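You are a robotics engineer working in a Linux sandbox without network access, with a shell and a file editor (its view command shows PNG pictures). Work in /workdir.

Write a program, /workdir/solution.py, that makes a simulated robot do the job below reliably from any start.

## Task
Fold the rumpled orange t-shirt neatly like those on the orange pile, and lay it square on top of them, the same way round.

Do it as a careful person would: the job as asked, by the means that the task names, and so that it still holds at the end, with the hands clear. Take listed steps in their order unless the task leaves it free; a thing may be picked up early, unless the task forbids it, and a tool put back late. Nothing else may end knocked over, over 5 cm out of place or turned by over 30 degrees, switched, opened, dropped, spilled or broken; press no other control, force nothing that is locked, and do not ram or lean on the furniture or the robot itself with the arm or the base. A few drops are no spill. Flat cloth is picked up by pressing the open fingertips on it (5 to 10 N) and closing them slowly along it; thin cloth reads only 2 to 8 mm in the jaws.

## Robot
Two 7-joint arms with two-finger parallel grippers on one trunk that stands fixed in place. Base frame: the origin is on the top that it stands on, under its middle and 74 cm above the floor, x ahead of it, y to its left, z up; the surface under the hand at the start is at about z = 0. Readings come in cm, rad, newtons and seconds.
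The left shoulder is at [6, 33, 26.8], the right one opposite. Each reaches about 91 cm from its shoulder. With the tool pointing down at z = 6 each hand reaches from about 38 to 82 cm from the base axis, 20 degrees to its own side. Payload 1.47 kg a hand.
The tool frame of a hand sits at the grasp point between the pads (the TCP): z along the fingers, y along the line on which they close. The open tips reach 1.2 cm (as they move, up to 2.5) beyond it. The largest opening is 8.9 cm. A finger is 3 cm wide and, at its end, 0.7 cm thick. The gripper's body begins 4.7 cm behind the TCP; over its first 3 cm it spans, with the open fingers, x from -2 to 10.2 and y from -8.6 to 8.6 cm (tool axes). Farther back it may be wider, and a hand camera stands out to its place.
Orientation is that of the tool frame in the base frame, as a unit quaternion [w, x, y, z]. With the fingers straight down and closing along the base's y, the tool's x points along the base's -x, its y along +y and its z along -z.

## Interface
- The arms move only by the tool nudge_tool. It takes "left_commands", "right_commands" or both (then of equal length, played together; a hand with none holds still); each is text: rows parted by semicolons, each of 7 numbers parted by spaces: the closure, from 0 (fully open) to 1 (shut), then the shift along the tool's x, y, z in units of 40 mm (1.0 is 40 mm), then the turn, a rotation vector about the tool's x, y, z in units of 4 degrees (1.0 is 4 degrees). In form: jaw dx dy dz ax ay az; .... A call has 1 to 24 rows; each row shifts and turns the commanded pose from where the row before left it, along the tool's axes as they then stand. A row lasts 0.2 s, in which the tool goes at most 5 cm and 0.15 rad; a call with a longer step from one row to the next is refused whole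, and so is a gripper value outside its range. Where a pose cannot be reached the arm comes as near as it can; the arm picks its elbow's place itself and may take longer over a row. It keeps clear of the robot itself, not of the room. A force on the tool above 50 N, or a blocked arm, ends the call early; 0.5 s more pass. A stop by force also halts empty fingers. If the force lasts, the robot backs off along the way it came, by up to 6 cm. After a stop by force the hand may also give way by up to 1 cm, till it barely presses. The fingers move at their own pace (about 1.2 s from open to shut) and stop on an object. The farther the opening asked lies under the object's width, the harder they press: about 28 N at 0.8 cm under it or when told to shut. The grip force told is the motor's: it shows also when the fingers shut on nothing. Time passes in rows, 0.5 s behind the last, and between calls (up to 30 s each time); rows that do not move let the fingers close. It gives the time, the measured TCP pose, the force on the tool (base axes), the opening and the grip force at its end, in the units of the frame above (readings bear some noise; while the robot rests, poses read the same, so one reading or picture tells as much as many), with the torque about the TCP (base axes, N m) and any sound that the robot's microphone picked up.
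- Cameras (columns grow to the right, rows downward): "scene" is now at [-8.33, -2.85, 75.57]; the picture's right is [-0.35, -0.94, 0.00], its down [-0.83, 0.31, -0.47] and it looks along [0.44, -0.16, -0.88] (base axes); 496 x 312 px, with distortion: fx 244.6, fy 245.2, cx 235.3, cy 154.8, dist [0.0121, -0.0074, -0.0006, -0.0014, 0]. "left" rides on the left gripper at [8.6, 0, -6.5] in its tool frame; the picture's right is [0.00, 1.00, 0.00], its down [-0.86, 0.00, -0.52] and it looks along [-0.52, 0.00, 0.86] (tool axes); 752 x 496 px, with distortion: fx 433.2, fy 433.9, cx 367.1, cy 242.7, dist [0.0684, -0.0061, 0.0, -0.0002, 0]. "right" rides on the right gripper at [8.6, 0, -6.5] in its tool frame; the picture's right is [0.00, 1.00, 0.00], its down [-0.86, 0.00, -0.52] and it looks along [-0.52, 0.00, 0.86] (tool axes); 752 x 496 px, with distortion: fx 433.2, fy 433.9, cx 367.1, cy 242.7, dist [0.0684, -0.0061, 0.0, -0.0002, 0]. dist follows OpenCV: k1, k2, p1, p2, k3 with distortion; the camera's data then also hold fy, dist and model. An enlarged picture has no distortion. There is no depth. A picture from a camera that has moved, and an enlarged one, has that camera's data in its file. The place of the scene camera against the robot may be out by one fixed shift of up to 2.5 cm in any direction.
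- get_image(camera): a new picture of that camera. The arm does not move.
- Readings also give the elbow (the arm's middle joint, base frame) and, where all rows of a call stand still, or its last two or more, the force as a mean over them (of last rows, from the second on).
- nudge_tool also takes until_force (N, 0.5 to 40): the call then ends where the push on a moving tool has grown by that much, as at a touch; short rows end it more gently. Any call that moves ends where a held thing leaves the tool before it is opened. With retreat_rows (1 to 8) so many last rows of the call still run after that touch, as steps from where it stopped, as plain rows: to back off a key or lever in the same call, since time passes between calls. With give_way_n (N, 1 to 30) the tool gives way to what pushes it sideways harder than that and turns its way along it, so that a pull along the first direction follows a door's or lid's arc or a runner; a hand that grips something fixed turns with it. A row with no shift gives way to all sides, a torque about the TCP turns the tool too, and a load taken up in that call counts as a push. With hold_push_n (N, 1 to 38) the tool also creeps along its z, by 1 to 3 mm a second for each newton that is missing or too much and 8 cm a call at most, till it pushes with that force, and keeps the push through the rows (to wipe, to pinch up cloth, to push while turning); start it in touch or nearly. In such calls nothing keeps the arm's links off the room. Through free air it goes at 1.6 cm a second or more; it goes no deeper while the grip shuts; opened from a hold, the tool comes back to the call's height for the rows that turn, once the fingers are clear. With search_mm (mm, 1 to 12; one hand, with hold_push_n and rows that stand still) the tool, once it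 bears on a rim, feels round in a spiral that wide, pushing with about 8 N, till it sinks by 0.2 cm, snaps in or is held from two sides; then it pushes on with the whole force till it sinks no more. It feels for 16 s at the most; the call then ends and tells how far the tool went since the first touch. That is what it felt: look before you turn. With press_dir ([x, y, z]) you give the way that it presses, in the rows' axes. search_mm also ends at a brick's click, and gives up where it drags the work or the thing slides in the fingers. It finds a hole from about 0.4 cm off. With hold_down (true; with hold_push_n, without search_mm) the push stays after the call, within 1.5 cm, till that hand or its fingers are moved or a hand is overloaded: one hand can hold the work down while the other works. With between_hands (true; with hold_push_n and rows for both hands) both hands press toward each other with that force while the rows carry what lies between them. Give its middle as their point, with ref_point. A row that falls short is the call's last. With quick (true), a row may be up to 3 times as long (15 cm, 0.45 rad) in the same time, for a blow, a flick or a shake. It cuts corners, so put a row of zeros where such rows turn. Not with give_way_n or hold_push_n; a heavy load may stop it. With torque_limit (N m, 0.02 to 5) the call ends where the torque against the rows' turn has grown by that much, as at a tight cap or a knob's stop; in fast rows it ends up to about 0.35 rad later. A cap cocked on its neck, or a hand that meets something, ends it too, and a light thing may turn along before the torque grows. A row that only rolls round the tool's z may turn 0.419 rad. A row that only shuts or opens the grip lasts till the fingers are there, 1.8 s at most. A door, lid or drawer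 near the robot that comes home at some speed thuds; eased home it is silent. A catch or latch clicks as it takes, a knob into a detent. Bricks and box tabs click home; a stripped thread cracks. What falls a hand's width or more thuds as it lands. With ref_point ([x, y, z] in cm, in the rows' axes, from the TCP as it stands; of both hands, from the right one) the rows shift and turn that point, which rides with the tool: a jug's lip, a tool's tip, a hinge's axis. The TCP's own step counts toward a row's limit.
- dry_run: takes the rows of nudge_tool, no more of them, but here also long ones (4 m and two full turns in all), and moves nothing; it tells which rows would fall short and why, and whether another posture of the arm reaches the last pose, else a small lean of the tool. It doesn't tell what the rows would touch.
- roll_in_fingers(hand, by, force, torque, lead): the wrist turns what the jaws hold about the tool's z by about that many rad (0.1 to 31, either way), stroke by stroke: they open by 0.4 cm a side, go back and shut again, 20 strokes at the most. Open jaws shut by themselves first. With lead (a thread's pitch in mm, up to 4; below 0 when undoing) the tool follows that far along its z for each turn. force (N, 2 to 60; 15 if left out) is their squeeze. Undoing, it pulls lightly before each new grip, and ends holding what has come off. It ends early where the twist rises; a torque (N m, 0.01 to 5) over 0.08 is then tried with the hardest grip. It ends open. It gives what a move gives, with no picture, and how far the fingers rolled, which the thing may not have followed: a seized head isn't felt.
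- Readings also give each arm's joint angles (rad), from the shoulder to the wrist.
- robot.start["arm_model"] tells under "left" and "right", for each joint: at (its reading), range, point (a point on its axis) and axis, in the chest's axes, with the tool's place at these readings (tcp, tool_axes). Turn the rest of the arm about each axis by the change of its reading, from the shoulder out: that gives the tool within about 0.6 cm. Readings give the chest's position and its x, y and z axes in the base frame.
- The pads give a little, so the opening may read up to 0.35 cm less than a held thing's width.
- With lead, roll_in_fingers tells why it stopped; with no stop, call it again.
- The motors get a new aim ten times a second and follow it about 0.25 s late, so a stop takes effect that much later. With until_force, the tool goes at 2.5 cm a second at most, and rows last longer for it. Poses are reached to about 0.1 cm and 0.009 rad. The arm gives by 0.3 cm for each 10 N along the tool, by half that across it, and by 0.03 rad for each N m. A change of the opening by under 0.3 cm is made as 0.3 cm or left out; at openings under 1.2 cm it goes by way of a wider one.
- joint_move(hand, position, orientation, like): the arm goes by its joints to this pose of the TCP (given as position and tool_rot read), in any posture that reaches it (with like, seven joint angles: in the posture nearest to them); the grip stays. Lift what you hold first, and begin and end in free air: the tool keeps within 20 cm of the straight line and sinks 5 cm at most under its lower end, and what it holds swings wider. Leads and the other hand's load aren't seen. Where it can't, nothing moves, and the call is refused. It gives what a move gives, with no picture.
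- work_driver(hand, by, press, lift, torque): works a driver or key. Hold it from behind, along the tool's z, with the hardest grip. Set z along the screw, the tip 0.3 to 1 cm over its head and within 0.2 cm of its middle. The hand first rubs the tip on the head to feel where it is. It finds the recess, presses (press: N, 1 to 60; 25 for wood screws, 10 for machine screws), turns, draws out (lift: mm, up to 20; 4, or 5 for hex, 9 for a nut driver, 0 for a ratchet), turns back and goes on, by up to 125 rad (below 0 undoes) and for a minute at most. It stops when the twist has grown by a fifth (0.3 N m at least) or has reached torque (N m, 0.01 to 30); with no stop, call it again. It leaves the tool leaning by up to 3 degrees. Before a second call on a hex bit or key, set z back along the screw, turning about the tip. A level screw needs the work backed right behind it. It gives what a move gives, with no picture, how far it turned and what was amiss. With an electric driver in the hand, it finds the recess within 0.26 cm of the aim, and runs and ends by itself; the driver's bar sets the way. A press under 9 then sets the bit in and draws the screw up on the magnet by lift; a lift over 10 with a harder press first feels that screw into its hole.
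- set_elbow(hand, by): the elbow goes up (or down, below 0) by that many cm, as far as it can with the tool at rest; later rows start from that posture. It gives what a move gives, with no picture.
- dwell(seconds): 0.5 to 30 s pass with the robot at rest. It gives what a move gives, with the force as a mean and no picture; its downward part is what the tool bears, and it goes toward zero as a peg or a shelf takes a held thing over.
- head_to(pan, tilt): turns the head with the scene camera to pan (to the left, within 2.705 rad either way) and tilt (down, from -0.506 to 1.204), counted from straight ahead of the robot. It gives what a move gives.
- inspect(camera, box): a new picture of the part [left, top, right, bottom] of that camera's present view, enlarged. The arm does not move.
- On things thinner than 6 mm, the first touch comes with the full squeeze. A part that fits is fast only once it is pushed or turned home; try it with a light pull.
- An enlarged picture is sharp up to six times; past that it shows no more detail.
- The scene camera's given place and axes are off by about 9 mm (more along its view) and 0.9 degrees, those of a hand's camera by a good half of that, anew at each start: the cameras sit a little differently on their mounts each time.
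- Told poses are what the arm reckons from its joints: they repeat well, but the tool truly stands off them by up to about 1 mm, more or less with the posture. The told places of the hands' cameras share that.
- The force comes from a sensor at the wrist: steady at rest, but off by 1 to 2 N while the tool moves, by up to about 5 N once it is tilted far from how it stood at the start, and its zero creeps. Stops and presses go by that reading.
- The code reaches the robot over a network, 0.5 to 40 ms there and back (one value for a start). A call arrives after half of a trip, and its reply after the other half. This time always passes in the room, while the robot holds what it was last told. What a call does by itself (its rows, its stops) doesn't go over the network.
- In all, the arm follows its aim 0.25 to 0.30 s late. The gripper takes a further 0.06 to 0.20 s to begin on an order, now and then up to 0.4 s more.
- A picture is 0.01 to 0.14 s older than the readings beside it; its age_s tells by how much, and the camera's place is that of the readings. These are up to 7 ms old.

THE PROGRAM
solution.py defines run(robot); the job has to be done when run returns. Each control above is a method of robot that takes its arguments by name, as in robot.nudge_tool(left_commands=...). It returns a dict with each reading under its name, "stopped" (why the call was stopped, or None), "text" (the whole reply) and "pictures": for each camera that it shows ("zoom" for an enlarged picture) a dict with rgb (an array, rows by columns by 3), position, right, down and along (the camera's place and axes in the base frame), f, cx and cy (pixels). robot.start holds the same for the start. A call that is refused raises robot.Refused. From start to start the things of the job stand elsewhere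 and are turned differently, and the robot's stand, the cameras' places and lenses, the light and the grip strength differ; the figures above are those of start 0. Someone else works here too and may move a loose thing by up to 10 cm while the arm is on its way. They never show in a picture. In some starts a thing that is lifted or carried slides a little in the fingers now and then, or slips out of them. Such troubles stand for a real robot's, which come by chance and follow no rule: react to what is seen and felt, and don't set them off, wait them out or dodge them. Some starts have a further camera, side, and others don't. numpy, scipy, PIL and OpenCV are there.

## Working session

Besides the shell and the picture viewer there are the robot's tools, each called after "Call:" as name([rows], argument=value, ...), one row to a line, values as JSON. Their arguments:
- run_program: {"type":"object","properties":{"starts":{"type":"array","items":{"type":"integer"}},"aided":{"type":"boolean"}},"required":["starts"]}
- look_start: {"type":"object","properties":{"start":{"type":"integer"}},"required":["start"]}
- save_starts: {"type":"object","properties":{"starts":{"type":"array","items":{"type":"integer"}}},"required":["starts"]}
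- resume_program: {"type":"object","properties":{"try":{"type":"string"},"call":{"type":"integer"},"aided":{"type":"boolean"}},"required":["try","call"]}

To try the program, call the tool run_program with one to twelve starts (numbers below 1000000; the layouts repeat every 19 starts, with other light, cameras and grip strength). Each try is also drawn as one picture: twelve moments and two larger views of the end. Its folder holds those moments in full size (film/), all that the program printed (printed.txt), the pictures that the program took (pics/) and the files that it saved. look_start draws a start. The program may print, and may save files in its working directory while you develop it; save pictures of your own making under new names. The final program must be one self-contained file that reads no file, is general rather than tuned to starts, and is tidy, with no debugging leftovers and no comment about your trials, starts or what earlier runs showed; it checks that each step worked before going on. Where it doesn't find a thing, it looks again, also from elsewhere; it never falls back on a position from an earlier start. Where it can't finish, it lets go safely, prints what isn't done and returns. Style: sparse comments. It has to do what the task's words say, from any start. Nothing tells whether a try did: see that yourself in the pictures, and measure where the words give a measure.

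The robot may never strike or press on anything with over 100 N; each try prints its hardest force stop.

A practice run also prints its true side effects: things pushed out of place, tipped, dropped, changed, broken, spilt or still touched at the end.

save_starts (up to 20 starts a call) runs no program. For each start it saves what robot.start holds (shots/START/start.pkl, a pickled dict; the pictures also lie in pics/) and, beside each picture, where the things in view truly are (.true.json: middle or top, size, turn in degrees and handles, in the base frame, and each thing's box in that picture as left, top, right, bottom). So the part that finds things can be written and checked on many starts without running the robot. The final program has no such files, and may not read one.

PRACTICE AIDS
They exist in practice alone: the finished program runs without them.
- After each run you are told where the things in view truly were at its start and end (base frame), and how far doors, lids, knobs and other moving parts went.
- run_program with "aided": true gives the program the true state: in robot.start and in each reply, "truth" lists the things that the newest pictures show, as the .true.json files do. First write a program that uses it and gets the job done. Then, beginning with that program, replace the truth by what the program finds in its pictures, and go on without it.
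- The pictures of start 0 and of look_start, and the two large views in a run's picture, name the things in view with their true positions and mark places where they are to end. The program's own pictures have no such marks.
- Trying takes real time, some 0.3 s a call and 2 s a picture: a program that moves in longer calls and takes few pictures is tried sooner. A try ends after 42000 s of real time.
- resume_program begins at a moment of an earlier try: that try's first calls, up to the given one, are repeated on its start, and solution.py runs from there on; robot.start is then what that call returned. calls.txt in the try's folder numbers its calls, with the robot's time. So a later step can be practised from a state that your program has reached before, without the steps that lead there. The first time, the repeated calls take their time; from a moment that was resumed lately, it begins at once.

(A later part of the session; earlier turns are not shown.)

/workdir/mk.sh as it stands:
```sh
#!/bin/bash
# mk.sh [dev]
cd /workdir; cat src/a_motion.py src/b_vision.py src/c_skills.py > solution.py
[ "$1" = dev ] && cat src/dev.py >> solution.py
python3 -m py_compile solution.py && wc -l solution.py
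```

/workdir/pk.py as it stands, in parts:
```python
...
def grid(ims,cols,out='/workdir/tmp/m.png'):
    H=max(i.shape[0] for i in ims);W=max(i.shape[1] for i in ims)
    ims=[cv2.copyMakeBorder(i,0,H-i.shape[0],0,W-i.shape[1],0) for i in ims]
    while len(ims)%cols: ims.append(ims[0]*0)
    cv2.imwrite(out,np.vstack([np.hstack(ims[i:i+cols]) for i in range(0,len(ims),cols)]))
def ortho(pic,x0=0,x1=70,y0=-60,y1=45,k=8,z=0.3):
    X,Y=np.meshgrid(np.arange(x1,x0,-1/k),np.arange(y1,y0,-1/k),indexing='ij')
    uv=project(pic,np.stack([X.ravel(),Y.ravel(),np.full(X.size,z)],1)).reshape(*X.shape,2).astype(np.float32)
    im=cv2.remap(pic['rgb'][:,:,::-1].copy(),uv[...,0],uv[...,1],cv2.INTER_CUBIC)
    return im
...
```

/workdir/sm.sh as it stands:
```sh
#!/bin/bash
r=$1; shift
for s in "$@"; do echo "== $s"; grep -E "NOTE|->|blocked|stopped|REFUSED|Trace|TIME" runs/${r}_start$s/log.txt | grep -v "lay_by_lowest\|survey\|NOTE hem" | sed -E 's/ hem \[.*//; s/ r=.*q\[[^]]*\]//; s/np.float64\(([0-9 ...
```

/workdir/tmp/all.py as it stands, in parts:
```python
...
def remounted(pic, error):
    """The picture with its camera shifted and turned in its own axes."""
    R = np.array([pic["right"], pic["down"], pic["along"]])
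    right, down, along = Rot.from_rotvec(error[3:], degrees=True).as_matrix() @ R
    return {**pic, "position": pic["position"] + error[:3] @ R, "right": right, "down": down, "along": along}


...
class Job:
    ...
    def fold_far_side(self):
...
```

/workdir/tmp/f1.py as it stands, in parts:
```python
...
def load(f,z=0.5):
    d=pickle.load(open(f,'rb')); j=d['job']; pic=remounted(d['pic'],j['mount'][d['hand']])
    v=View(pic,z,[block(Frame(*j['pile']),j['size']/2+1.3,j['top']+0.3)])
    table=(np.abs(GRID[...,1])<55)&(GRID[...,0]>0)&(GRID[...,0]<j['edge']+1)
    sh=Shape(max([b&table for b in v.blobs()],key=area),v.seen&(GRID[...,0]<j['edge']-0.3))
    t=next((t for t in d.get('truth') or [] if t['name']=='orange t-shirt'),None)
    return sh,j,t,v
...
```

```bash
cd /workdir/sim && export SUB=$'self.tries = self.turns = 0=>self.tries = 0\n        self.turns = 7;allowed * (1 if=>allowed * (9 if;if flat and area=>if area'; (timeout 200 python3 go.py 14 "flat=((23,-40),0,1)" > ../tmp/o14.txt 2>&1 &  timeout 200 python3 go.py 12 "flat=((28,-40),0,1)" > ../tmp/o12.txt 2>&1; wait); cut -c1-200 ../tmp/o14.txt | head -30; cut -c1-200 ../tmp/o12.txt | head -30
```

```text
  t=19 far side 0.25 0.17 29.15 7
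  t=19 print 47.24
t=24 pinch (21,32 w0.34) (15,2 w0.34) x0
t=31 lay_by_side (21,32 w0.34) (15,2 w0.34) x0
t=35 fold_near_side - - x0
  t=37 near fold [ 25.7 -34.7] 96.87 0.09 [-2.1 -4.2] [-3.2 40.1  5.8 40.4] 0.0
t=42 pinch (-22,32 w0.34) (-15,1 w0.34) x0
t=47 fold_far_side - - x19
  t=49 folded [ 33.1 -14.3] 91.53 [19.3 41. ] 0.86 [17.4 18.1 19.5]
   ! t=50.5 POST       left -0.0 [ 1.2  1.1  0.2  0.9 -0.2  1.2  1.4] [ 26. -32.   7.] [15.  6. 36.]
   ! t=53.6 POST       left -0.4 [ 1.2  1.1  0.1  0.9 -0.2  1.1  1.4] [ 26. -35.   2.] [14.  6. 35.]
t=55 pinch (8,1 w0.49) (-10,1 w0.52) x21
t=60 fold_hem - - x1085
  t=63 print [-0.1 -0. ] 0.0 0.89
  t=67 folded [34.5 -4.3] 94.4 [24.6 22.1] 0.75 [17.5 21.1 24.5]
   ! t=68.6 ARMS near         0.8 20 17 [ 23. -19.  40.   5.] [ 31. -25.  42.   5.]
t=73 pinch (7,20 spread w0.90) (-10,19 spread w0.75) x1235
   ! t=75.0 ARMS near         0.1 26 25 [29.  7. 41.  3.] [36.  4. 41.  5.]
t=81 stack - - x5127
  t=86 print [ 0.2 -0.2] 0.0 0.35
  t=91 print [ 0.2 -0.2] 0.0 0.35
  t=91 SETBACK the shirt's front does not show on the pile
t=103 pinch (-18,31 spread w0.73) - x6101
t=109 bring_back - - x9736
t=119 pinch - (12,6 spread w0.52) x9749
t=119 take_tip - (12,6 spread w0.52) x9749
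t=129 pinch (-22,32 w0.35) (12,6 spread w0.52) x6367
t=138 lay_out - (12,6 spread w0.52) x4378
  t=140 held 1.05 0.55 [] 90 False
   ! t=140.8 PRESS right 42
  t=19 far side 0.26 0.1 31.03 7
  t=19 print 45.68
t=24 pinch (22,31 w0.34) (15,2 w0.34) x0
t=31 lay_by_side (22,31 w0.34) (15,2 w0.34) x0
t=35 fold_near_side - - x0
  t=37 near fold [ 26.1 -33. ] 96.95 0.1 [-1.7 -3.5] [-3.8 40.1  6.  40.5] 0.0
t=42 pinch (-24,31 w0.34) (-15,1 w0.34) x0
t=46 fold_far_side - - x0
  t=48 folded [ 33.5 -13. ] 93.93 [18.8 41.1] 0.86 [16.3 17.5 18.8]
t=56 pinch (8,1 w0.45) (-8,1 w0.46) x0
t=60 fold_hem - - x3817
  t=66 print [-0.1 -0. ] 0.0 0.89
  t=69 folded [33.3 -3.6] 93.58 [20.8 22.3] 0.88 [19.7 20.9 20.5]
t=76 pinch (8,19 spread w1.42) (-11,16 spread w1.21) x8557
   ! t=77.7 ARMS near         0.9 26 25 [29. 13. 41.  3.] [34.  6. 41.  5.]
t=83 stack - - x4242
  t=89 print [ 0.2 -0. ] 1.5 0.26
  t=93 print [ 0.2 -0. ] 0.0 0.66
  t=93 on pile [4.7 2.4] (array([23.8, 25.6]), np.float64(0.794250961895365))
  t=93 SETBACK its edges are off those of the pile
t=106 pinch FAIL - - x11381
  t=106 SETBACK a pinch took no cloth
t=119 pinch FAIL - - x11381
t=119 take_tip FAIL - - x11381
t=119 fold_near_side FAIL - - x11381
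  t=119 SETBACK a pinch took no cloth
   ! t=119.3 ARMS near         0.5 30 21 [35. 28. 49.  2.] [29. 24. 49.  5.]
t=132 pinch - (0,18 spread w0.80) x11434
t=132 take_tip - (0,18 spread w0.80) x11434
   ! t=132.5 ARMS near         0.7 30 21 [35. 28. 49.  2.] [40. 22. 47.  5.]
```

```bash
cd /workdir && ./mk.sh dev && grep -n "LIMIT = \|FORCE = " solution.py | cut -c1-120
```

```text
1138 solution.py
509:TIME_LIMIT = 1100
1070:T0 = time.time(); LIMIT = 9000; EXTRA = False; FORCE = 0; _log = open("log.txt", "w"); _run = run
```

Call:
run_program(starts=[71,50,56,23,38,35], aided=true)

```text
start 71: the program ran to its end; ended at 216 s after 116 calls; force stops 0; side effects: none; picture: runs/020_start71/film.png
truly, at the start (base frame, cm): orange t-shirt middle [18.7, -12.9, 2.6], its own corners (two of the hem, then the upper outer ends) [[17.0, -12.3, 0.1], [20.5, -18.0, 0.1], [22.7, -21.5, 0.5], [12.0, -5.7, 0.1]], the middle of its top edge [19.0, -24.4, 0.1], 24% lying open; green plug middle [37.1, -63.7, 0.5], turned 0.0 degrees; folded orange t-shirt middle [28.4, 18.4, 5.2], turned 89.0 degrees; folded orange t-shirt middle [27.9, 19.0, 3.1], turned 90.0 degrees; folded orange t-shirt middle [27.5, 18.6, 1.0], turned 88.0 degrees
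truly, at the end (base frame, cm): orange t-shirt middle [29.2, 19.1, 7.6], its own corners (two of the hem, then the upper outer ends) [[22.1, 15.0, 7.8], [22.1, 24.0, 6.7], [23.7, 16.8, 7.9], [24.5, 24.3, 7.8]], the middle of its top edge [17.5, 19.7, 6.4], 30% lying open; folded orange t-shirt middle [28.5, 18.9, 5.2], turned 87.0 degrees; folded orange t-shirt middle [28.0, 19.0, 3.1], turned 90.0 degrees

start 50: the program ran to its end; ended at 537 s after 270 calls; force stops 0; side effects: run shirt is still touched; picture: runs/020_start50/film.png
truly, at the start (base frame, cm): orange t-shirt middle [22.1, -15.4, 2.6], its own corners (two of the hem, then the upper outer ends) [[20.2, -15.5, 0.1], [25.7, -19.4, 0.1], [29.1, -21.8, 0.5], [13.0, -11.4, 0.1]], the middle of its top edge [26.8, -25.9, 0.1], 24% lying open; folded orange t-shirt middle [31.1, 19.7, 5.2], turned 90.0 degrees; green plug middle [42.1, -58.7, 0.5], turned 0.0 degrees; folded orange t-shirt middle [30.1, 19.9, 1.0], turned 89.0 degrees
truly, at the end (base frame, cm): orange t-shirt middle [23.6, -14.1, 1.1], its own corners (two of the hem, then the upper outer ends) [[23.5, -34.6, 3.8], [31.5, -18.4, 0.8], [20.1, 8.6, 1.1], [31.8, -18.2, 0.2]], the middle of its top edge [16.8, 0.6, 0.5], 31% lying open; folded orange t-shirt middle [30.1, 19.9, 1.0], turned 88.0 degrees; folded orange t-shirt middle [31.1, 20.2, 5.2], turned 87.0 degrees; folded orange t-shirt middle [30.5, 20.4, 3.1], turned 91.0 degrees; grey plug middle [25.0, -59.9, 0.6], turned 0.0 degrees; green plug middle [42.1, -58.7, 0.5], turned 0.0 degrees; blue plug middle [33.6, -60.9, 0.5], turned 0.0 degrees

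start 56: the program ran to its end; ended at 319 s after 169 calls; force stops 0; side effects: none; picture: runs/020_start56/film.png
truly, at the start (base frame, cm): orange t-shirt middle [23.5, -7.0, 2.6], its own corners (two of the hem, then the upper outer ends) [[21.8, -6.2, 0.1], [25.0, -12.1, 0.1], [27.0, -15.8, 0.5], [17.2, 0.7, 0.1]], the middle of its top edge [23.1, -18.5, 0.1], 24% lying open; green plug middle [42.1, -58.7, 0.5], turned 0.0 degrees; blue plug middle [33.6, -60.9, 0.5], turned 0.0 degrees; folded orange t-shirt middle [31.3, 24.2, 5.2], turned 122.0 degrees; folded orange t-shirt middle [30.7, 25.0, 3.1], turned 124.0 degrees
truly, at the end (base frame, cm): orange t-shirt middle [32.9, 25.0, 7.6], its own corners (two of the hem, then the upper outer ends) [[29.6, 16.7, 7.3], [26.2, 23.1, 7.6], [29.3, 17.9, 8.3], [26.5, 26.3, 7.8]], the middle of its top edge [23.7, 18.4, 6.4], 28% lying open; folded orange t-shirt middle [31.6, 24.3, 5.2], turned 124.0 degrees; folded orange t-shirt middle [31.0, 25.0, 3.1], turned 125.0 degrees

start 23: the program ran to its end; ended at 284 s after 149 calls; force stops 0; side effects: none; picture: runs/020_start23/film.png
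truly, at the start (base frame, cm): orange t-shirt middle [31.0, 2.2, 2.6], its own corners (two of the hem, then the upper outer ends) [[29.3, 3.0, 0.1], [32.2, -3.1, 0.1], [34.0, -6.9, 0.5], [25.1, 10.1, 0.1]], the middle of its top edge [30.0, -9.3, 0.1], 24% lying open; folded orange t-shirt middle [33.6, 31.7, 5.2], turned 103.0 degrees; folded orange t-shirt middle [33.0, 32.0, 3.1], turned 104.0 degrees; folded orange t-shirt middle [32.6, 31.1, 1.0], turned 102.0 degrees; green plug middle [52.1, -48.7, 0.5], turned 0.0 degrees
truly, at the end (base frame, cm): orange t-shirt middle [35.2, 31.9, 7.6], its own corners (two of the hem, then the upper outer ends) [[28.7, 27.0, 7.0], [28.5, 32.9, 8.0], [30.3, 27.9, 8.7], [28.9, 33.8, 8.3]], the middle of its top edge [25.2, 27.0, 6.4], 29% lying open; folded orange t-shirt middle [34.0, 31.9, 5.2], turned 104.0 degrees; folded orange t-shirt middle [33.4, 32.1, 3.1], turned 105.0 degrees

start 38: the program ran to its end; ended at 281 s after 149 calls; force stops 0; side effects: none; picture: runs/020_start38/film.png
truly, at the start (base frame, cm): orange t-shirt middle [31.9, -7.7, 2.6], its own corners (two of the hem, then the upper outer ends) [[30.3, -6.7, 0.1], [32.5, -13.0, 0.1], [34.0, -16.9, 0.5], [26.8, 0.8, 0.1]], the middle of its top edge [29.8, -19.0, 0.1], 24% lying open; green plug middle [47.1, -58.7, 0.5], turned 0.0 degrees; blue plug middle [38.6, -60.9, 0.5], turned 0.0 degrees; grey plug middle [30.0, -59.9, 0.6], turned 0.0 degrees; folded orange t-shirt middle [24.9, 16.7, 5.2], turned 84.0 degrees
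truly, at the end (base frame, cm): orange t-shirt middle [26.4, 17.2, 7.7], its own corners (two of the hem, then the upper outer ends) [[18.6, 13.5, 7.1], [19.0, 22.9, 7.0], [18.6, 15.3, 7.3], [21.5, 20.9, 7.3]], the middle of its top edge [15.5, 18.0, 6.4], 28% lying open; folded orange t-shirt middle [25.2, 16.9, 5.2], turned 84.0 degrees

start 35: the program ran to its end; ended at 234 s after 126 calls; force stops 0; side effects: none; picture: runs/020_start35/film.png
truly, at the start (base frame, cm): orange t-shirt middle [28.2, -11.3, 2.6], its own corners (two of the hem, then the upper outer ends) [[26.3, -11.0, 0.1], [30.8, -15.9, 0.1], [33.7, -19.0, 0.5], [20.2, -5.4, 0.1]], the middle of its top edge [30.6, -22.5, 0.1], 24% lying open; green plug middle [47.1, -53.7, 0.5], turned 0.0 degrees; blue plug middle [38.6, -55.9, 0.5], turned 0.0 degrees; folded orange t-shirt middle [27.5, 22.0, 5.2], turned 69.0 degrees
truly, at the end (base frame, cm): orange t-shirt middle [28.8, 22.2, 7.6], its own corners (two of the hem, then the upper outer ends) [[20.9, 22.5, 7.7], [21.9, 28.1, 7.6], [22.8, 19.1, 9.0], [23.2, 26.6, 7.6]], the middle of its top edge [19.5, 27.7, 6.4], 28% lying open; folded orange t-shirt middle [27.5, 22.0, 5.2], turned 69.0 degrees; folded orange t-shirt middle [27.6, 22.8, 3.1], turned 70.0 degrees
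```

```bash
cd /workdir && ./sm.sh 020 71 50 56 23 38 35; cat zf.py
```

```text
== 71
take_tip@33|lay_out@56|held 0.25 0.57 [42.2 -3. ] 90 False|shake_out@71|lay_out@94|held 0.94 0.19 [] 90 False|lay_by_side@114|far side 0.23 0.12 33.58 6|print 17.84|lay_by_side@134|fold_near_side@140|near fold [ 28.3 -34.9] 88.19 0.15 [0.3 1.1] [-4.7 41.9 3.5 42.3] 0.0|draw_in@155|fold_far_side@168|folded [ 32.4 -13.9] 92.6 [18.3 42.9] 0.93 [17. 18.4 17.8]|fold_hem@185|print [ 0.5 -0.1] -3.0 0.93|folded [31.9 -3.1] 91.51 [18.3 22. ] 0.91 [18.6 18.2 17.9]|stack@208|print [0.1 1.6] -3.0 0.91|on pile [1.1 0.5] (([20.3, 23.2]), 0.88))|check_pile@211|
== 50
take_tip@33|lay_out@56|held 0.69 0.9 [45.6 -2.4] 90 False|lay_out@76|held 0.14 0.62 [36.8 -7.2] 90 True|shake_out@92|lay_out@114|held 0.73 0.23 [] 90 False|lay_by_side@131|far side 0.25 0.27 24.91 6|print 47.6|lay_by_side@150|far side 0.54 0.12 2.08 5|print 0.0|lay_by_side@171|far side 0.29 0.17 32.2 4|print 60.6|lay_by_side@192|fold_near_side@199|near fold [ 28. -33.8] 90.75 0.08 [-0.3 2.2] [-3.2 42.3 4.3 42.3] 0.0|fold_far_side -> FAIL t=203|SETBACK the shirt is not folded square|far side 0.24 0.1 31.97 2|print 0.0|lay_by_side@219|far side 0.2 0.13 31.87 2|print 58.32|lay_by_side@238|fold_near_side@242|near fold [ 27.8 -33.6] 89.8 0.12 [0.4 1.9] [-4. 42.2 4. 42.2] 0.0|fold_far_side -> FAIL t=245|SETBACK the shirt is not folded square|take_tip@256|lay_out@279|held 0.88 0.79 [] -45 False|take_tip@297|lay_out@320|held 1.02 0.57 [] 0 False|take_tip@342|lay_out@364|held 0.7 0.77 [31.2 3.2] 90 False|lay_out@384|held 0.85 0.29 [] 90 True|lay_by_side@401|far side 0.31 0.21 25.14 6|print 51.84|lay_by_side -> FAIL t=417|fold_near_side -> FAIL t=417|SETBACK a pinch took no cloth|far side 0.31 0.13 26.36 4|print 51.08|lay_by_side@435|far side 0.18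 0.24 32.13 3|print 0.0|lay_by_side@456|far side 0.23 0.15 29.95 2|print 58.16|lay_by_side@478|fold_near_side@483|near fold [ 25.7 -33.6] 89.1 0.19 [-2.1 1.4] [-2.2 41.1 3.9 42.2] 0.0|fold_far_side -> FAIL t=486|SETBACK the shirt is not folded square|take_tip@496|lay_out@518|held 0.64 0.65 [] -45 False|take_tip@536|fold_near_side -> FAIL t=536|TIME UP|
== 56
take_tip@33|lay_out@54|held 0.21 0.57 [34.8 -1.6] 90 False|shake_out@71|lay_out@93|held 0.96 0.32 [] 90 False|take_tip@111|lay_out@134|held 0.69 0.25 [] 0 False|lay_by_side@151|far side 0.26 0.29 26.98 6|print 55.28|lay_by_side@173|far side 0.49 0.14 2.2 5|print 0.0|lay_by_side@192|far side 0.49 0.2 30.99 4|print 1.92|lay_by_side@213|far side 0.19 0.13 32.49 3|print 0.0|lay_by_side@231|far side 0.21 0.1 31.51 3|print 62.32|lay_by_side@251|fold_near_side@256|near fold [ 27.2 -33.6] 94.01 0.08 [-0.5 -0.6] [-5.4 43.1 5.1 42.9] 0.0|fold_far_side@270|folded [ 31.3 -11.6] 96.68 [16.9 43.5] 0.93 [15.8 16.9 17. ]|fold_hem@288|print [-0. -0.1] 0.0 0.92|folded [30. -1.1] 95.19 [17.1 22.6] 0.91 [17.3 16.9 17.2]|stack@308|print [-0.2 0.4] 3.0 0.9|on pile [1.1 1.1] (([20.4, 23.1]), 0.83))|check_pile@314|
== 23
take_tip@34|lay_out@57|held 0.66 0.83 [] 90 False|take_tip@73|lay_out@96|held 0.11 0.51 [33.2 3.8] 0 False|shake_out@112|lay_out@137|held 0.81 0.3 [] 0 False|lay_by_side@156|far side 0.25 0.39 25.9 6|print 58.0|lay_by_side@175|far side 0.66 0.24 1.55 5|print 0.0|lay_by_side@195|far side 0.28 0.12 32.57 4|print 62.08|lay_by_side@218|fold_near_side@224|near fold [ 33.9 -29.8] 85.59 0.11 [0.3 1.4] [-6. 43.2 4.2 43.4] 0.0|fold_far_side@240|folded [35. -8.5] 86.63 [19.6 43.8] 0.9 [16.9 19.2 19.7]|fold_hem@255|print [ 0.1 -0. ] 0.0 0.93|folded [35.7 2.2] 86.48 [19.6 22.1] 0.9 [19.3 19.3 19.7]|stack@276|print [-2. 0.3] 6.0 0.89|on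 pile [1.6 0.6] (([20.5, 22.9]), 0.87))|check_pile@279|
== 38
take_tip@27|lay_out@52|held 0.17 0.61 [42.2 -1.2] 90 False|shake_out@68|lay_out@91|held 0.86 0.19 [] 90 False|lay_by_side@108|far side 0.26 0.09 34.26 6|print 57.84|lay_by_side@127|fold_near_side@131|near fold [ 28.7 -38.3] 89.82 0.08 [-0.3 -2.1] [-6.3 43. 4.1 43.1] 0.0|fold_far_side -> FAIL t=134|SETBACK the shirt is not folded square|far side 0.22 0.12 32.3 4|print 0.0|lay_by_side@148|far side 0.22 0.12 32.34 4|print 62.56|lay_by_side@169|fold_near_side@175|near fold [ 29.2 -38.3] 89.52 0.1 [-0.1 -1.6] [-6. 42.8 4.1 43.1] 0.0|fold_far_side -> FAIL t=184|SETBACK the shirt is not folded square|far side 0.22 0.11 32.21 2|print 0.0|lay_by_side@197|far side 0.21 0.12 32.32 2|print 61.8|lay_by_side@216|fold_near_side@220|near fold [ 28.4 -38.6] 88.02 0.09 [-0.7 -1.3] [-5.8 42.6 4.4 43.2] 0.0|fold_far_side@235|folded [ 34.2 -17.8] 90.0 [18.4 44. ] 0.9 [16.5 17.7 18.7]|fold_hem@250|print [ 0.2 -0.2] 0.0 0.93|folded [34.4 -6.6] 90.0 [18.4 22. ] 0.91 [17.7 18.2 18.7]|stack@273|print [0.5 0.7] 1.5 0.91|on pile [1.2 0.5] (([20.9, 22.3]), 0.85))|check_pile@276|
== 35
take_tip@31|lay_out@54|held 0.22 0.6 [33.8 3.2] 90 False|shake_out@68|lay_out@91|held 0.91 0.17 [] 90 False|lay_by_side@107|far side 0.24 0.33 26.39 6|print 54.92|lay_by_side@127|far side 0.15 0.16 31.83 5|print 0.0|lay_by_side@145|far side 0.28 0.13 32.76 5|print 61.32|lay_by_side@162|fold_near_side@167|near fold [ 29.3 -35.1] 89.91 0.06 [0.1 0.3] [-2. 41. 4.1 43.5] 0.0|fold_far_side@180|folded [ 35.8 -14.2] 90.0 [18.8 44. ] 0.86 [15.3 17.7 19.1]|fold_hem@197|print [0.1 0.1] 0.0 0.93|folded [35.7 -3.2] 89.34 [18.8 21.7] 0.89 [18.1 18.3 19.1]|stack@222|print [2.4 0.4] -4.5 0.91|on pile [1.2 0.3] (([20.1, 22.1]), 0.87))|check_pile@229|
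"""zf.py run starts... : zoom on the folds (after near fold, after far fold, after hem fold, on pile)"""
import sys,glob,pickle,cv2,numpy as np,pk,lib
ims=[]; k=9
for s in sys.argv[2:]:
    fs=sorted(glob.glob(f'/workdir/runs/{sys.argv[1]}_start{s}/v*.pkl'))
    for key,hand,z in (('fold_hem','right',0.9),('stack','right',1.2),('_end','left',8.6)):
        c=[f for f in fs if key in f and pickle.load(open(f,'rb'))['hand']==hand]
        if not c: continue
        f=c[0] if key=='_end' else c[-1]; d=pickle.load(open(f,'rb')); j=d['job']; pic=lib.remounted(d['pic'],j['mount'][hand])
        t=next((t for t in d.get('truth') or [] if t['name']=='orange t-shirt'),None)
        if key=='_end': o=j['pile'][0]
        else:
            v=lib.View(pic,z,[lib.block(lib.Frame(*j['pile']),j['size']/2+1.3,j['top']+0.3)]); o=lib.GRID[v.blobs()[0]].mean(0)
        w=25 if key=='fold_hem' else 17
        x0,x1,y0,y1=o[0]-17,o[0]+17,o[1]-w,o[1]+w
        im=pk.ortho(pic,x0,x1,y0,y1,k*1.4,z); px=lambda p:(int((y1-p[1])*k*1.4),int((x1-p[0])*k*1.4))
        for x in range(0,80,5):
            for y in range(-70,60,5): cv2.drawMarker(im,px((x,y)),(255,255,255),cv2.MARKER_CROSS,3,1)
        if t:
            for q,c in zip(t['own_corners']+[t['neck']],[(255,0,0),(255,0,0),(0,255,0),(0,255,0),(255,255,0)]): cv2.circle(im,px(q),4,c,1)
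        if key=='_end':
            F=lib.Frame(*j['pile']); cv2.polylines(im,[np.array([px(F(j['size']/2*s)) for s in [(1,1),(1,-1),(-1,-1),(-1,1)]])],True,(255,0,255),1)
        cv2.putText(im,f.split('start')[-1][:-4],(4,14),0,0.5,(0,255,255),1); ims.append(im)
rows=[np.hstack(ims[i:i+3]) for i in range(0,len(ims),3)]; W=max(r.shape[1] for r in rows)
cv2.imwrite('/workdir/tmp/m.png',np.vstack([np.pad(r,((0,0),(0,W-r.shape[1]),(0,0))) for r in rows]))
```

```bash
cd /workdir && python3 zf.py 020 71 56 23
```

```text
(no output)
```

View /workdir/tmp/m.png

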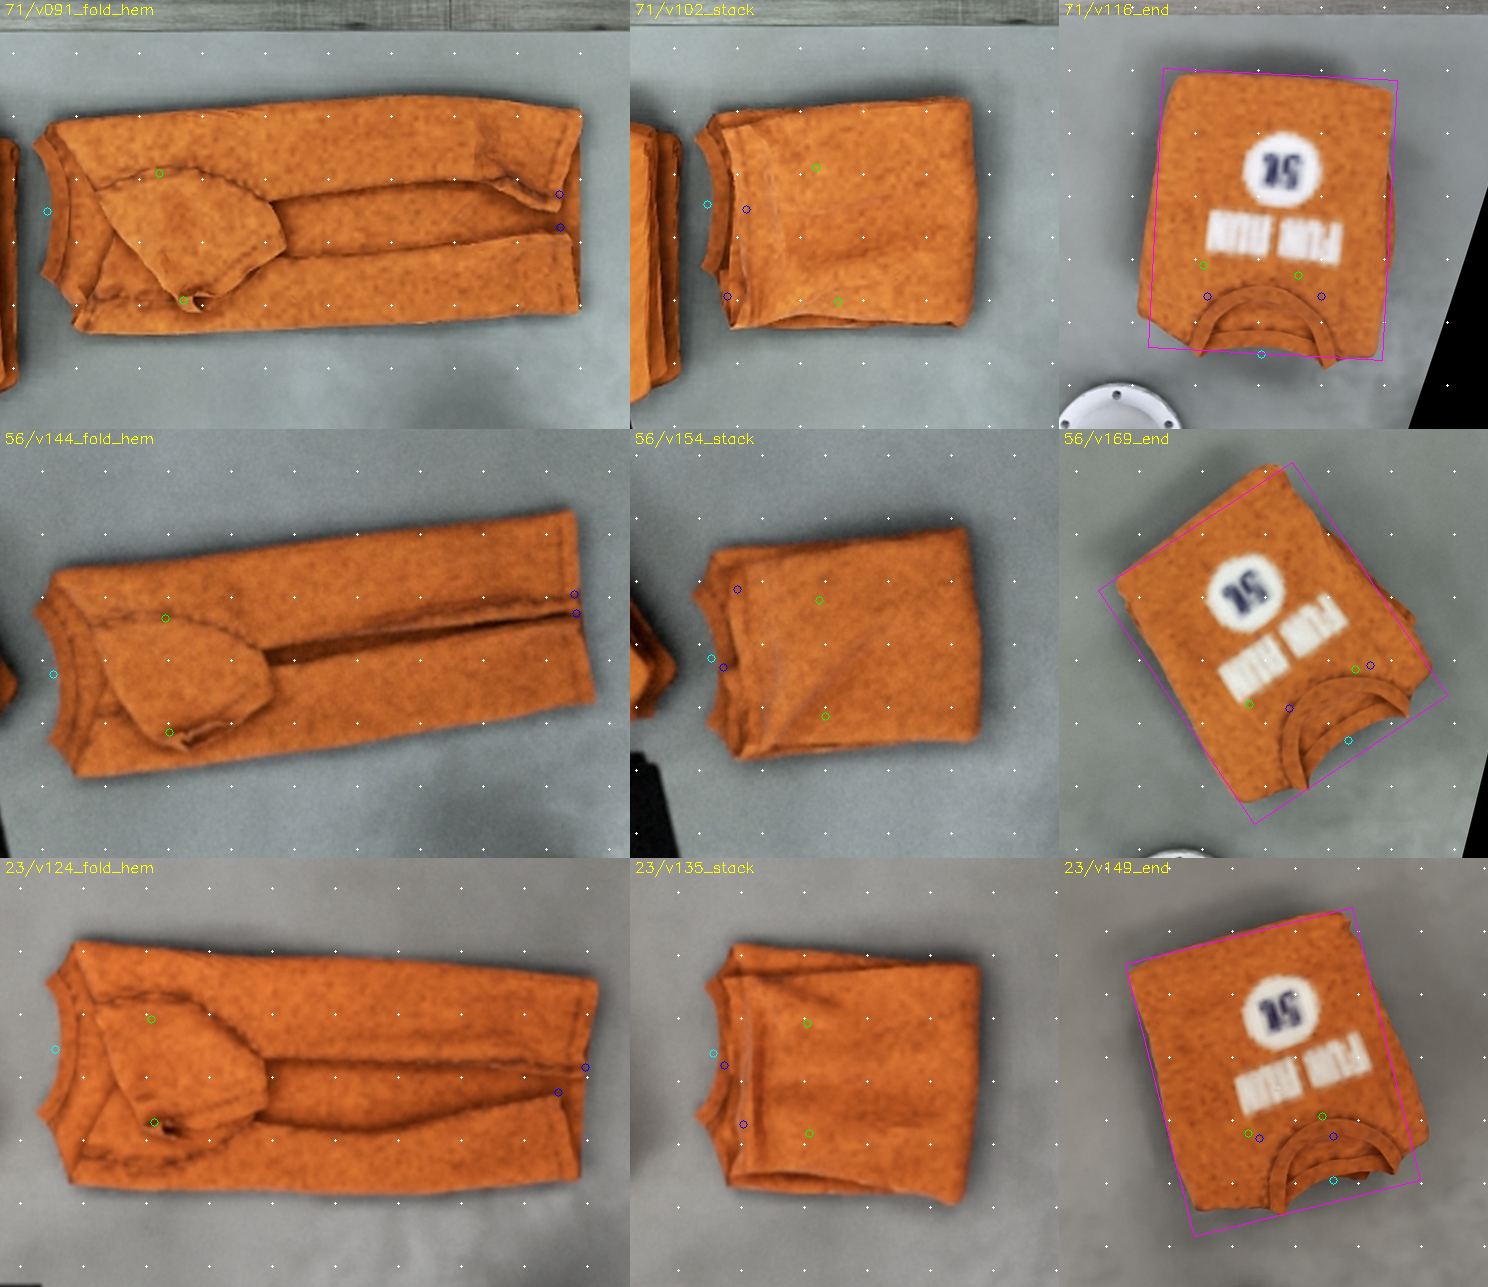

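```bash
cd /workdir && python3 zf.py 020 38 35; cat ov.py; ls runs/020_start50 | grep pkl | tr '\n' ' '
```

```text
"""ov.py run_prefix cols scale start[:from[:to]] ... : ortho views of all non-survey pictures"""
import sys,glob,pickle,cv2,numpy as np,pk,lib
r,cols,k=sys.argv[1],int(sys.argv[2]),float(sys.argv[3]); ims=[]
for a in sys.argv[4:]:
    p=a.split(':'); lo=int(p[1]) if len(p)>1 else 23; hi=int(p[2]) if len(p)>2 else 9999
    for f in sorted(glob.glob(f'/workdir/runs/{r}_start{p[0]}/v*.pkl')):
        n=int(f.split('/v')[-1][:3])
        if 'survey' in f or not lo<=n<=hi or 'lowest' in f or ('lay_by_side' in f and len(p)<4): continue
        d=pickle.load(open(f,'rb')); j=d['job']; pic=lib.remounted(d['pic'],j['mount'][d['hand']])
        onpile=d['hand']=='left' and ('stack' in f or 'end' in f or 'check' in f)
        if 'end' in f and not onpile or ('stack' in f and onpile and len(p)<4): continue
        if onpile:
            o=j['pile'][0]; x0,x1,y0,y1=o[0]-20,o[0]+20,o[1]-24.4,o[1]+24.4; kk=k*54/40; z=7.5
        else: x0,x1,y0,y1=10,64,-48,18; kk=k; z=0.6
        im=pk.ortho(pic,x0,x1,y0,y1,kk,z); px=lambda p:(int((y1-p[1])*kk),int((x1-p[0])*kk))
        for x in range(-20,80,10):
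            for y in range(-70,60,10): cv2.drawMarker(im,px((x,y)),(255,255,255),cv2.MARKER_CROSS,4,1)
        t=next((t for t in d.get('truth') or [] if t['name']=='orange t-shirt'),None)
        if t:
            for q,c in zip(t['own_corners']+[t['neck']],[(255,0,0),(255,0,0),(0,255,0),(0,255,0),(255,255,0)]): cv2.circle(im,px(q),3,c,1)
        if onpile:
            F=lib.Frame(*j['pile']); cv2.polylines(im,[np.array([px(F(j['size']/2*s)) for s in [(1,1),(1,-1),(-1,-1),(-1,1)]])],True,(255,0,255),1)
        cv2.putText(im,f.split('start')[-1][:-4],(4,14),0,0.5,(0,255,255),1); ims.append(im)
pk.grid(ims,cols)
v003_survey.pkl v006_survey.pkl v007_survey.pkl v010_survey.pkl v011_survey.pkl v014_survey.pkl v015_survey.pkl v018_survey.pkl v021_survey.pkl v022_survey.pkl v024_fold_near_side.pkl v033_lay_by_lowest.pkl v042_fold_near_side.pkl v052_fold_near_side.pkl v061_lay_by_lowest.pkl v071_fold_near_side.pkl v079_fold_near_side.pkl v087_fold_near_side.pkl v096_fold_near_side.pkl v107_fold_far_side.pkl v109_fold_near_side.pkl v117_fold_near_side.pkl v126_fold_far_side.pkl v128_fold_near_side.pkl v137_lay_by_lowest.pkl v145_fold_near_side.pkl v148_fold_near_side.pkl v157_lay_by_lowest.pkl v166_fold_near_side.pkl v169_fold_near_side.pkl v179_lay_by_lowest.pkl v188_fold_near_side.pkl v198_fold_near_side.pkl v207_fold_near_side.pkl v213_fold_near_side.pkl v222_fold_near_side.pkl v231_fold_near_side.pkl v241_fold_far_side.pkl v243_fold_near_side.pkl v252_lay_by_lowest.pkl v261_fold_near_side.pkl v264_fold_near_side.pkl 
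```

View /workdir/tmp/m.png

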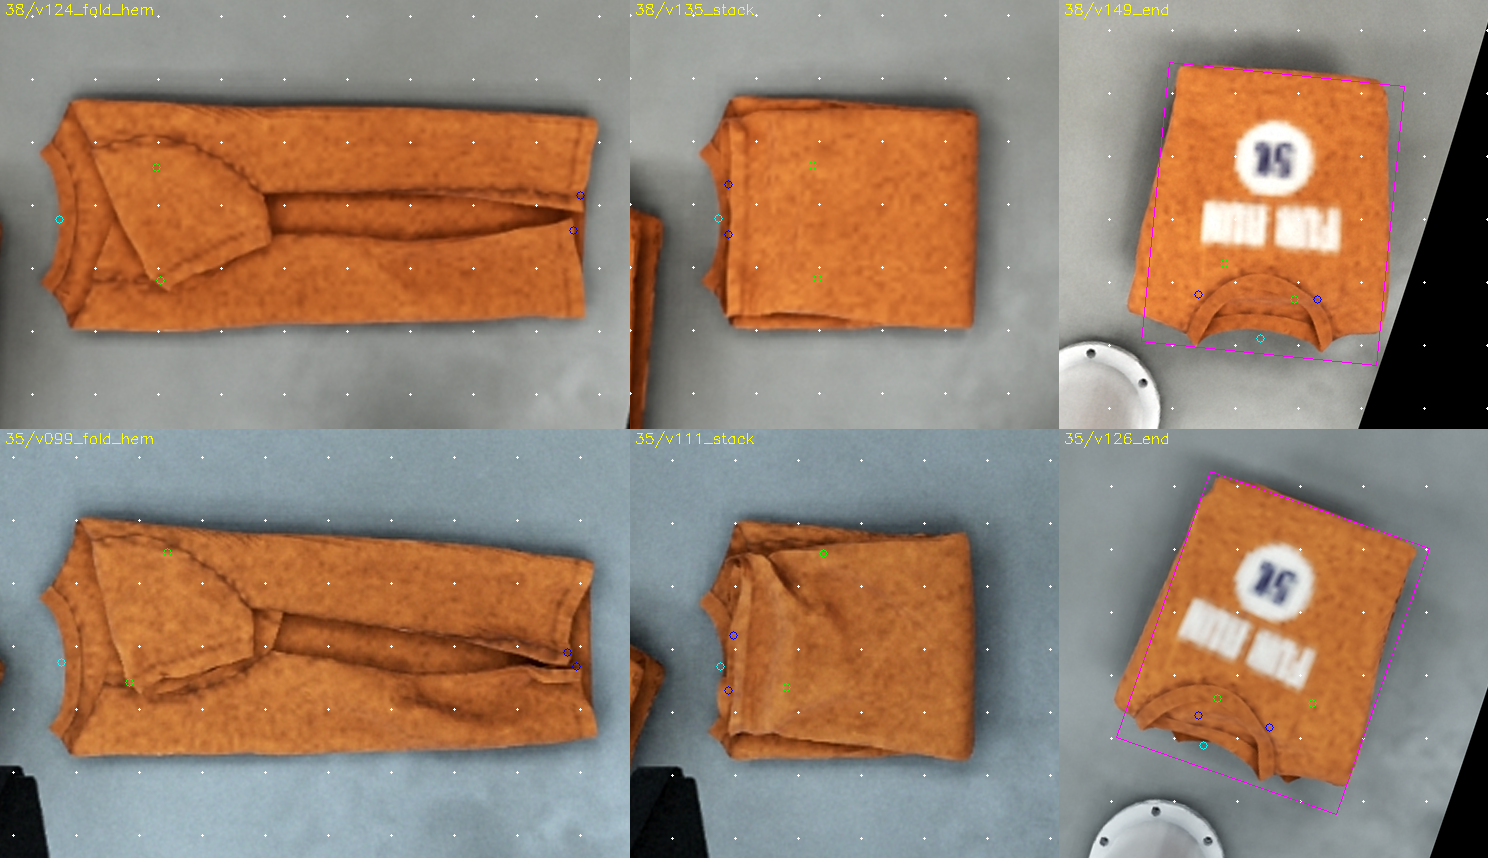

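```bash
cd /workdir && cat > nf.py <<'E'
"""nf.py run starts...: the view before the near fold's lay and the view after it"""
import sys,glob,pickle,cv2,numpy as np,pk,lib
ims=[]; k=7.5
for s in sys.argv[2:]:
    for f in sorted(glob.glob(f'/workdir/runs/{sys.argv[1]}_start{s}/v*fold_far_side.pkl')):
        d=pickle.load(open(f,'rb')); j=d['job']; pic=lib.remounted(d['pic'],j['mount'][d['hand']])
        t=next((t for t in d.get('truth') or [] if t['name']=='orange t-shirt'),None)
        x0,x1,y0,y1=12,62,-42,20
        im=pk.ortho(pic,x0,x1,y0,y1,k,0.6); px=lambda p:(int((y1-p[1])*k),int((x1-p[0])*k))
        for x in range(0,80,5):
            for y in range(-70,60,5): cv2.drawMarker(im,px((x,y)),(255,255,255),cv2.MARKER_CROSS,3,1)
        if t:
            for q,c in zip(t['own_corners']+[t['neck']],[(255,0,0),(255,0,0),(0,255,0),(0,255,0),(255,255,0)]): cv2.circle(im,px(q),4,c,1)
            print(f[-32:],round(j['edge'],1),t['own_corners'],t['neck'])
        cv2.putText(im,f.split('start')[-1][:-4],(4,14),0,0.5,(0,255,255),1); ims.append(im)
pk.grid(ims,4)
E
python3 nf.py 020 71 50 56 23 38 35
```

```text
0_start71/v076_fold_far_side.pkl 47.4 [[44.2, -35.4, 0.6], [26.9, -33.6, 1.3], [33.0, -1.7, 1.5], [48.6, -1.2, -5.4]] [28.3, 7.0, 0.2]
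0_start50/v107_fold_far_side.pkl 52.4 [[43.5, -33.5, 0.2], [27.6, -32.3, 0.8], [30.5, 0.0, 0.6], [51.9, 0.7, 0.1]] [26.8, 8.4, 0.2]
0_start50/v126_fold_far_side.pkl 52.4 [[43.4, -33.6, 0.2], [26.1, -32.5, 0.7], [30.3, 0.3, 0.8], [51.9, 0.2, 0.1]] [27.1, 8.2, 0.2]
0_start50/v241_fold_far_side.pkl 52.4 [[41.0, -33.6, 1.1], [23.9, -32.6, 0.6], [30.7, 0.4, 0.9], [50.3, 0.0, 0.4]] [25.2, 7.8, 0.2]
0_start56/v135_fold_far_side.pkl 52.2 [[43.0, -32.6, 0.2], [27.3, -33.0, 1.1], [31.8, 0.0, 1.4], [49.3, 1.9, 0.1]] [23.9, 8.5, 0.2]
0_start23/v117_fold_far_side.pkl 62.4 [[49.6, -30.9, 1.2], [32.9, -27.3, 1.9], [38.7, 5.2, 1.2], [60.8, 2.8, 0.5]] [36.1, 12.5, 0.2]
0_start38/v075_fold_far_side.pkl 57.4 [[44.4, -38.1, 0.9], [29.0, -37.3, 0.9], [36.4, -4.2, 1.3], [52.8, -4.1, 0.7]] [27.5, 3.7, 0.2]
0_start38/v097_fold_far_side.pkl 57.4 [[44.8, -38.3, 0.7], [27.9, -37.3, 0.6], [36.9, -4.3, 1.6], [53.6, -4.4, 0.2]] [28.5, 3.7, 0.2]
0_start38/v116_fold_far_side.pkl 57.4 [[44.0, -39.1, 0.5], [28.0, -37.4, 0.6], [36.3, -4.3, 1.3], [53.5, -5.6, 0.1]] [29.0, 3.1, 0.2]
0_start35/v092_fold_far_side.pkl 57.4 [[45.2, -34.9, 0.3], [28.3, -33.7, 0.7], [37.0, -1.2, 1.4], [53.7, -0.7, 0.5]] [28.5, 7.0, 0.2]
```

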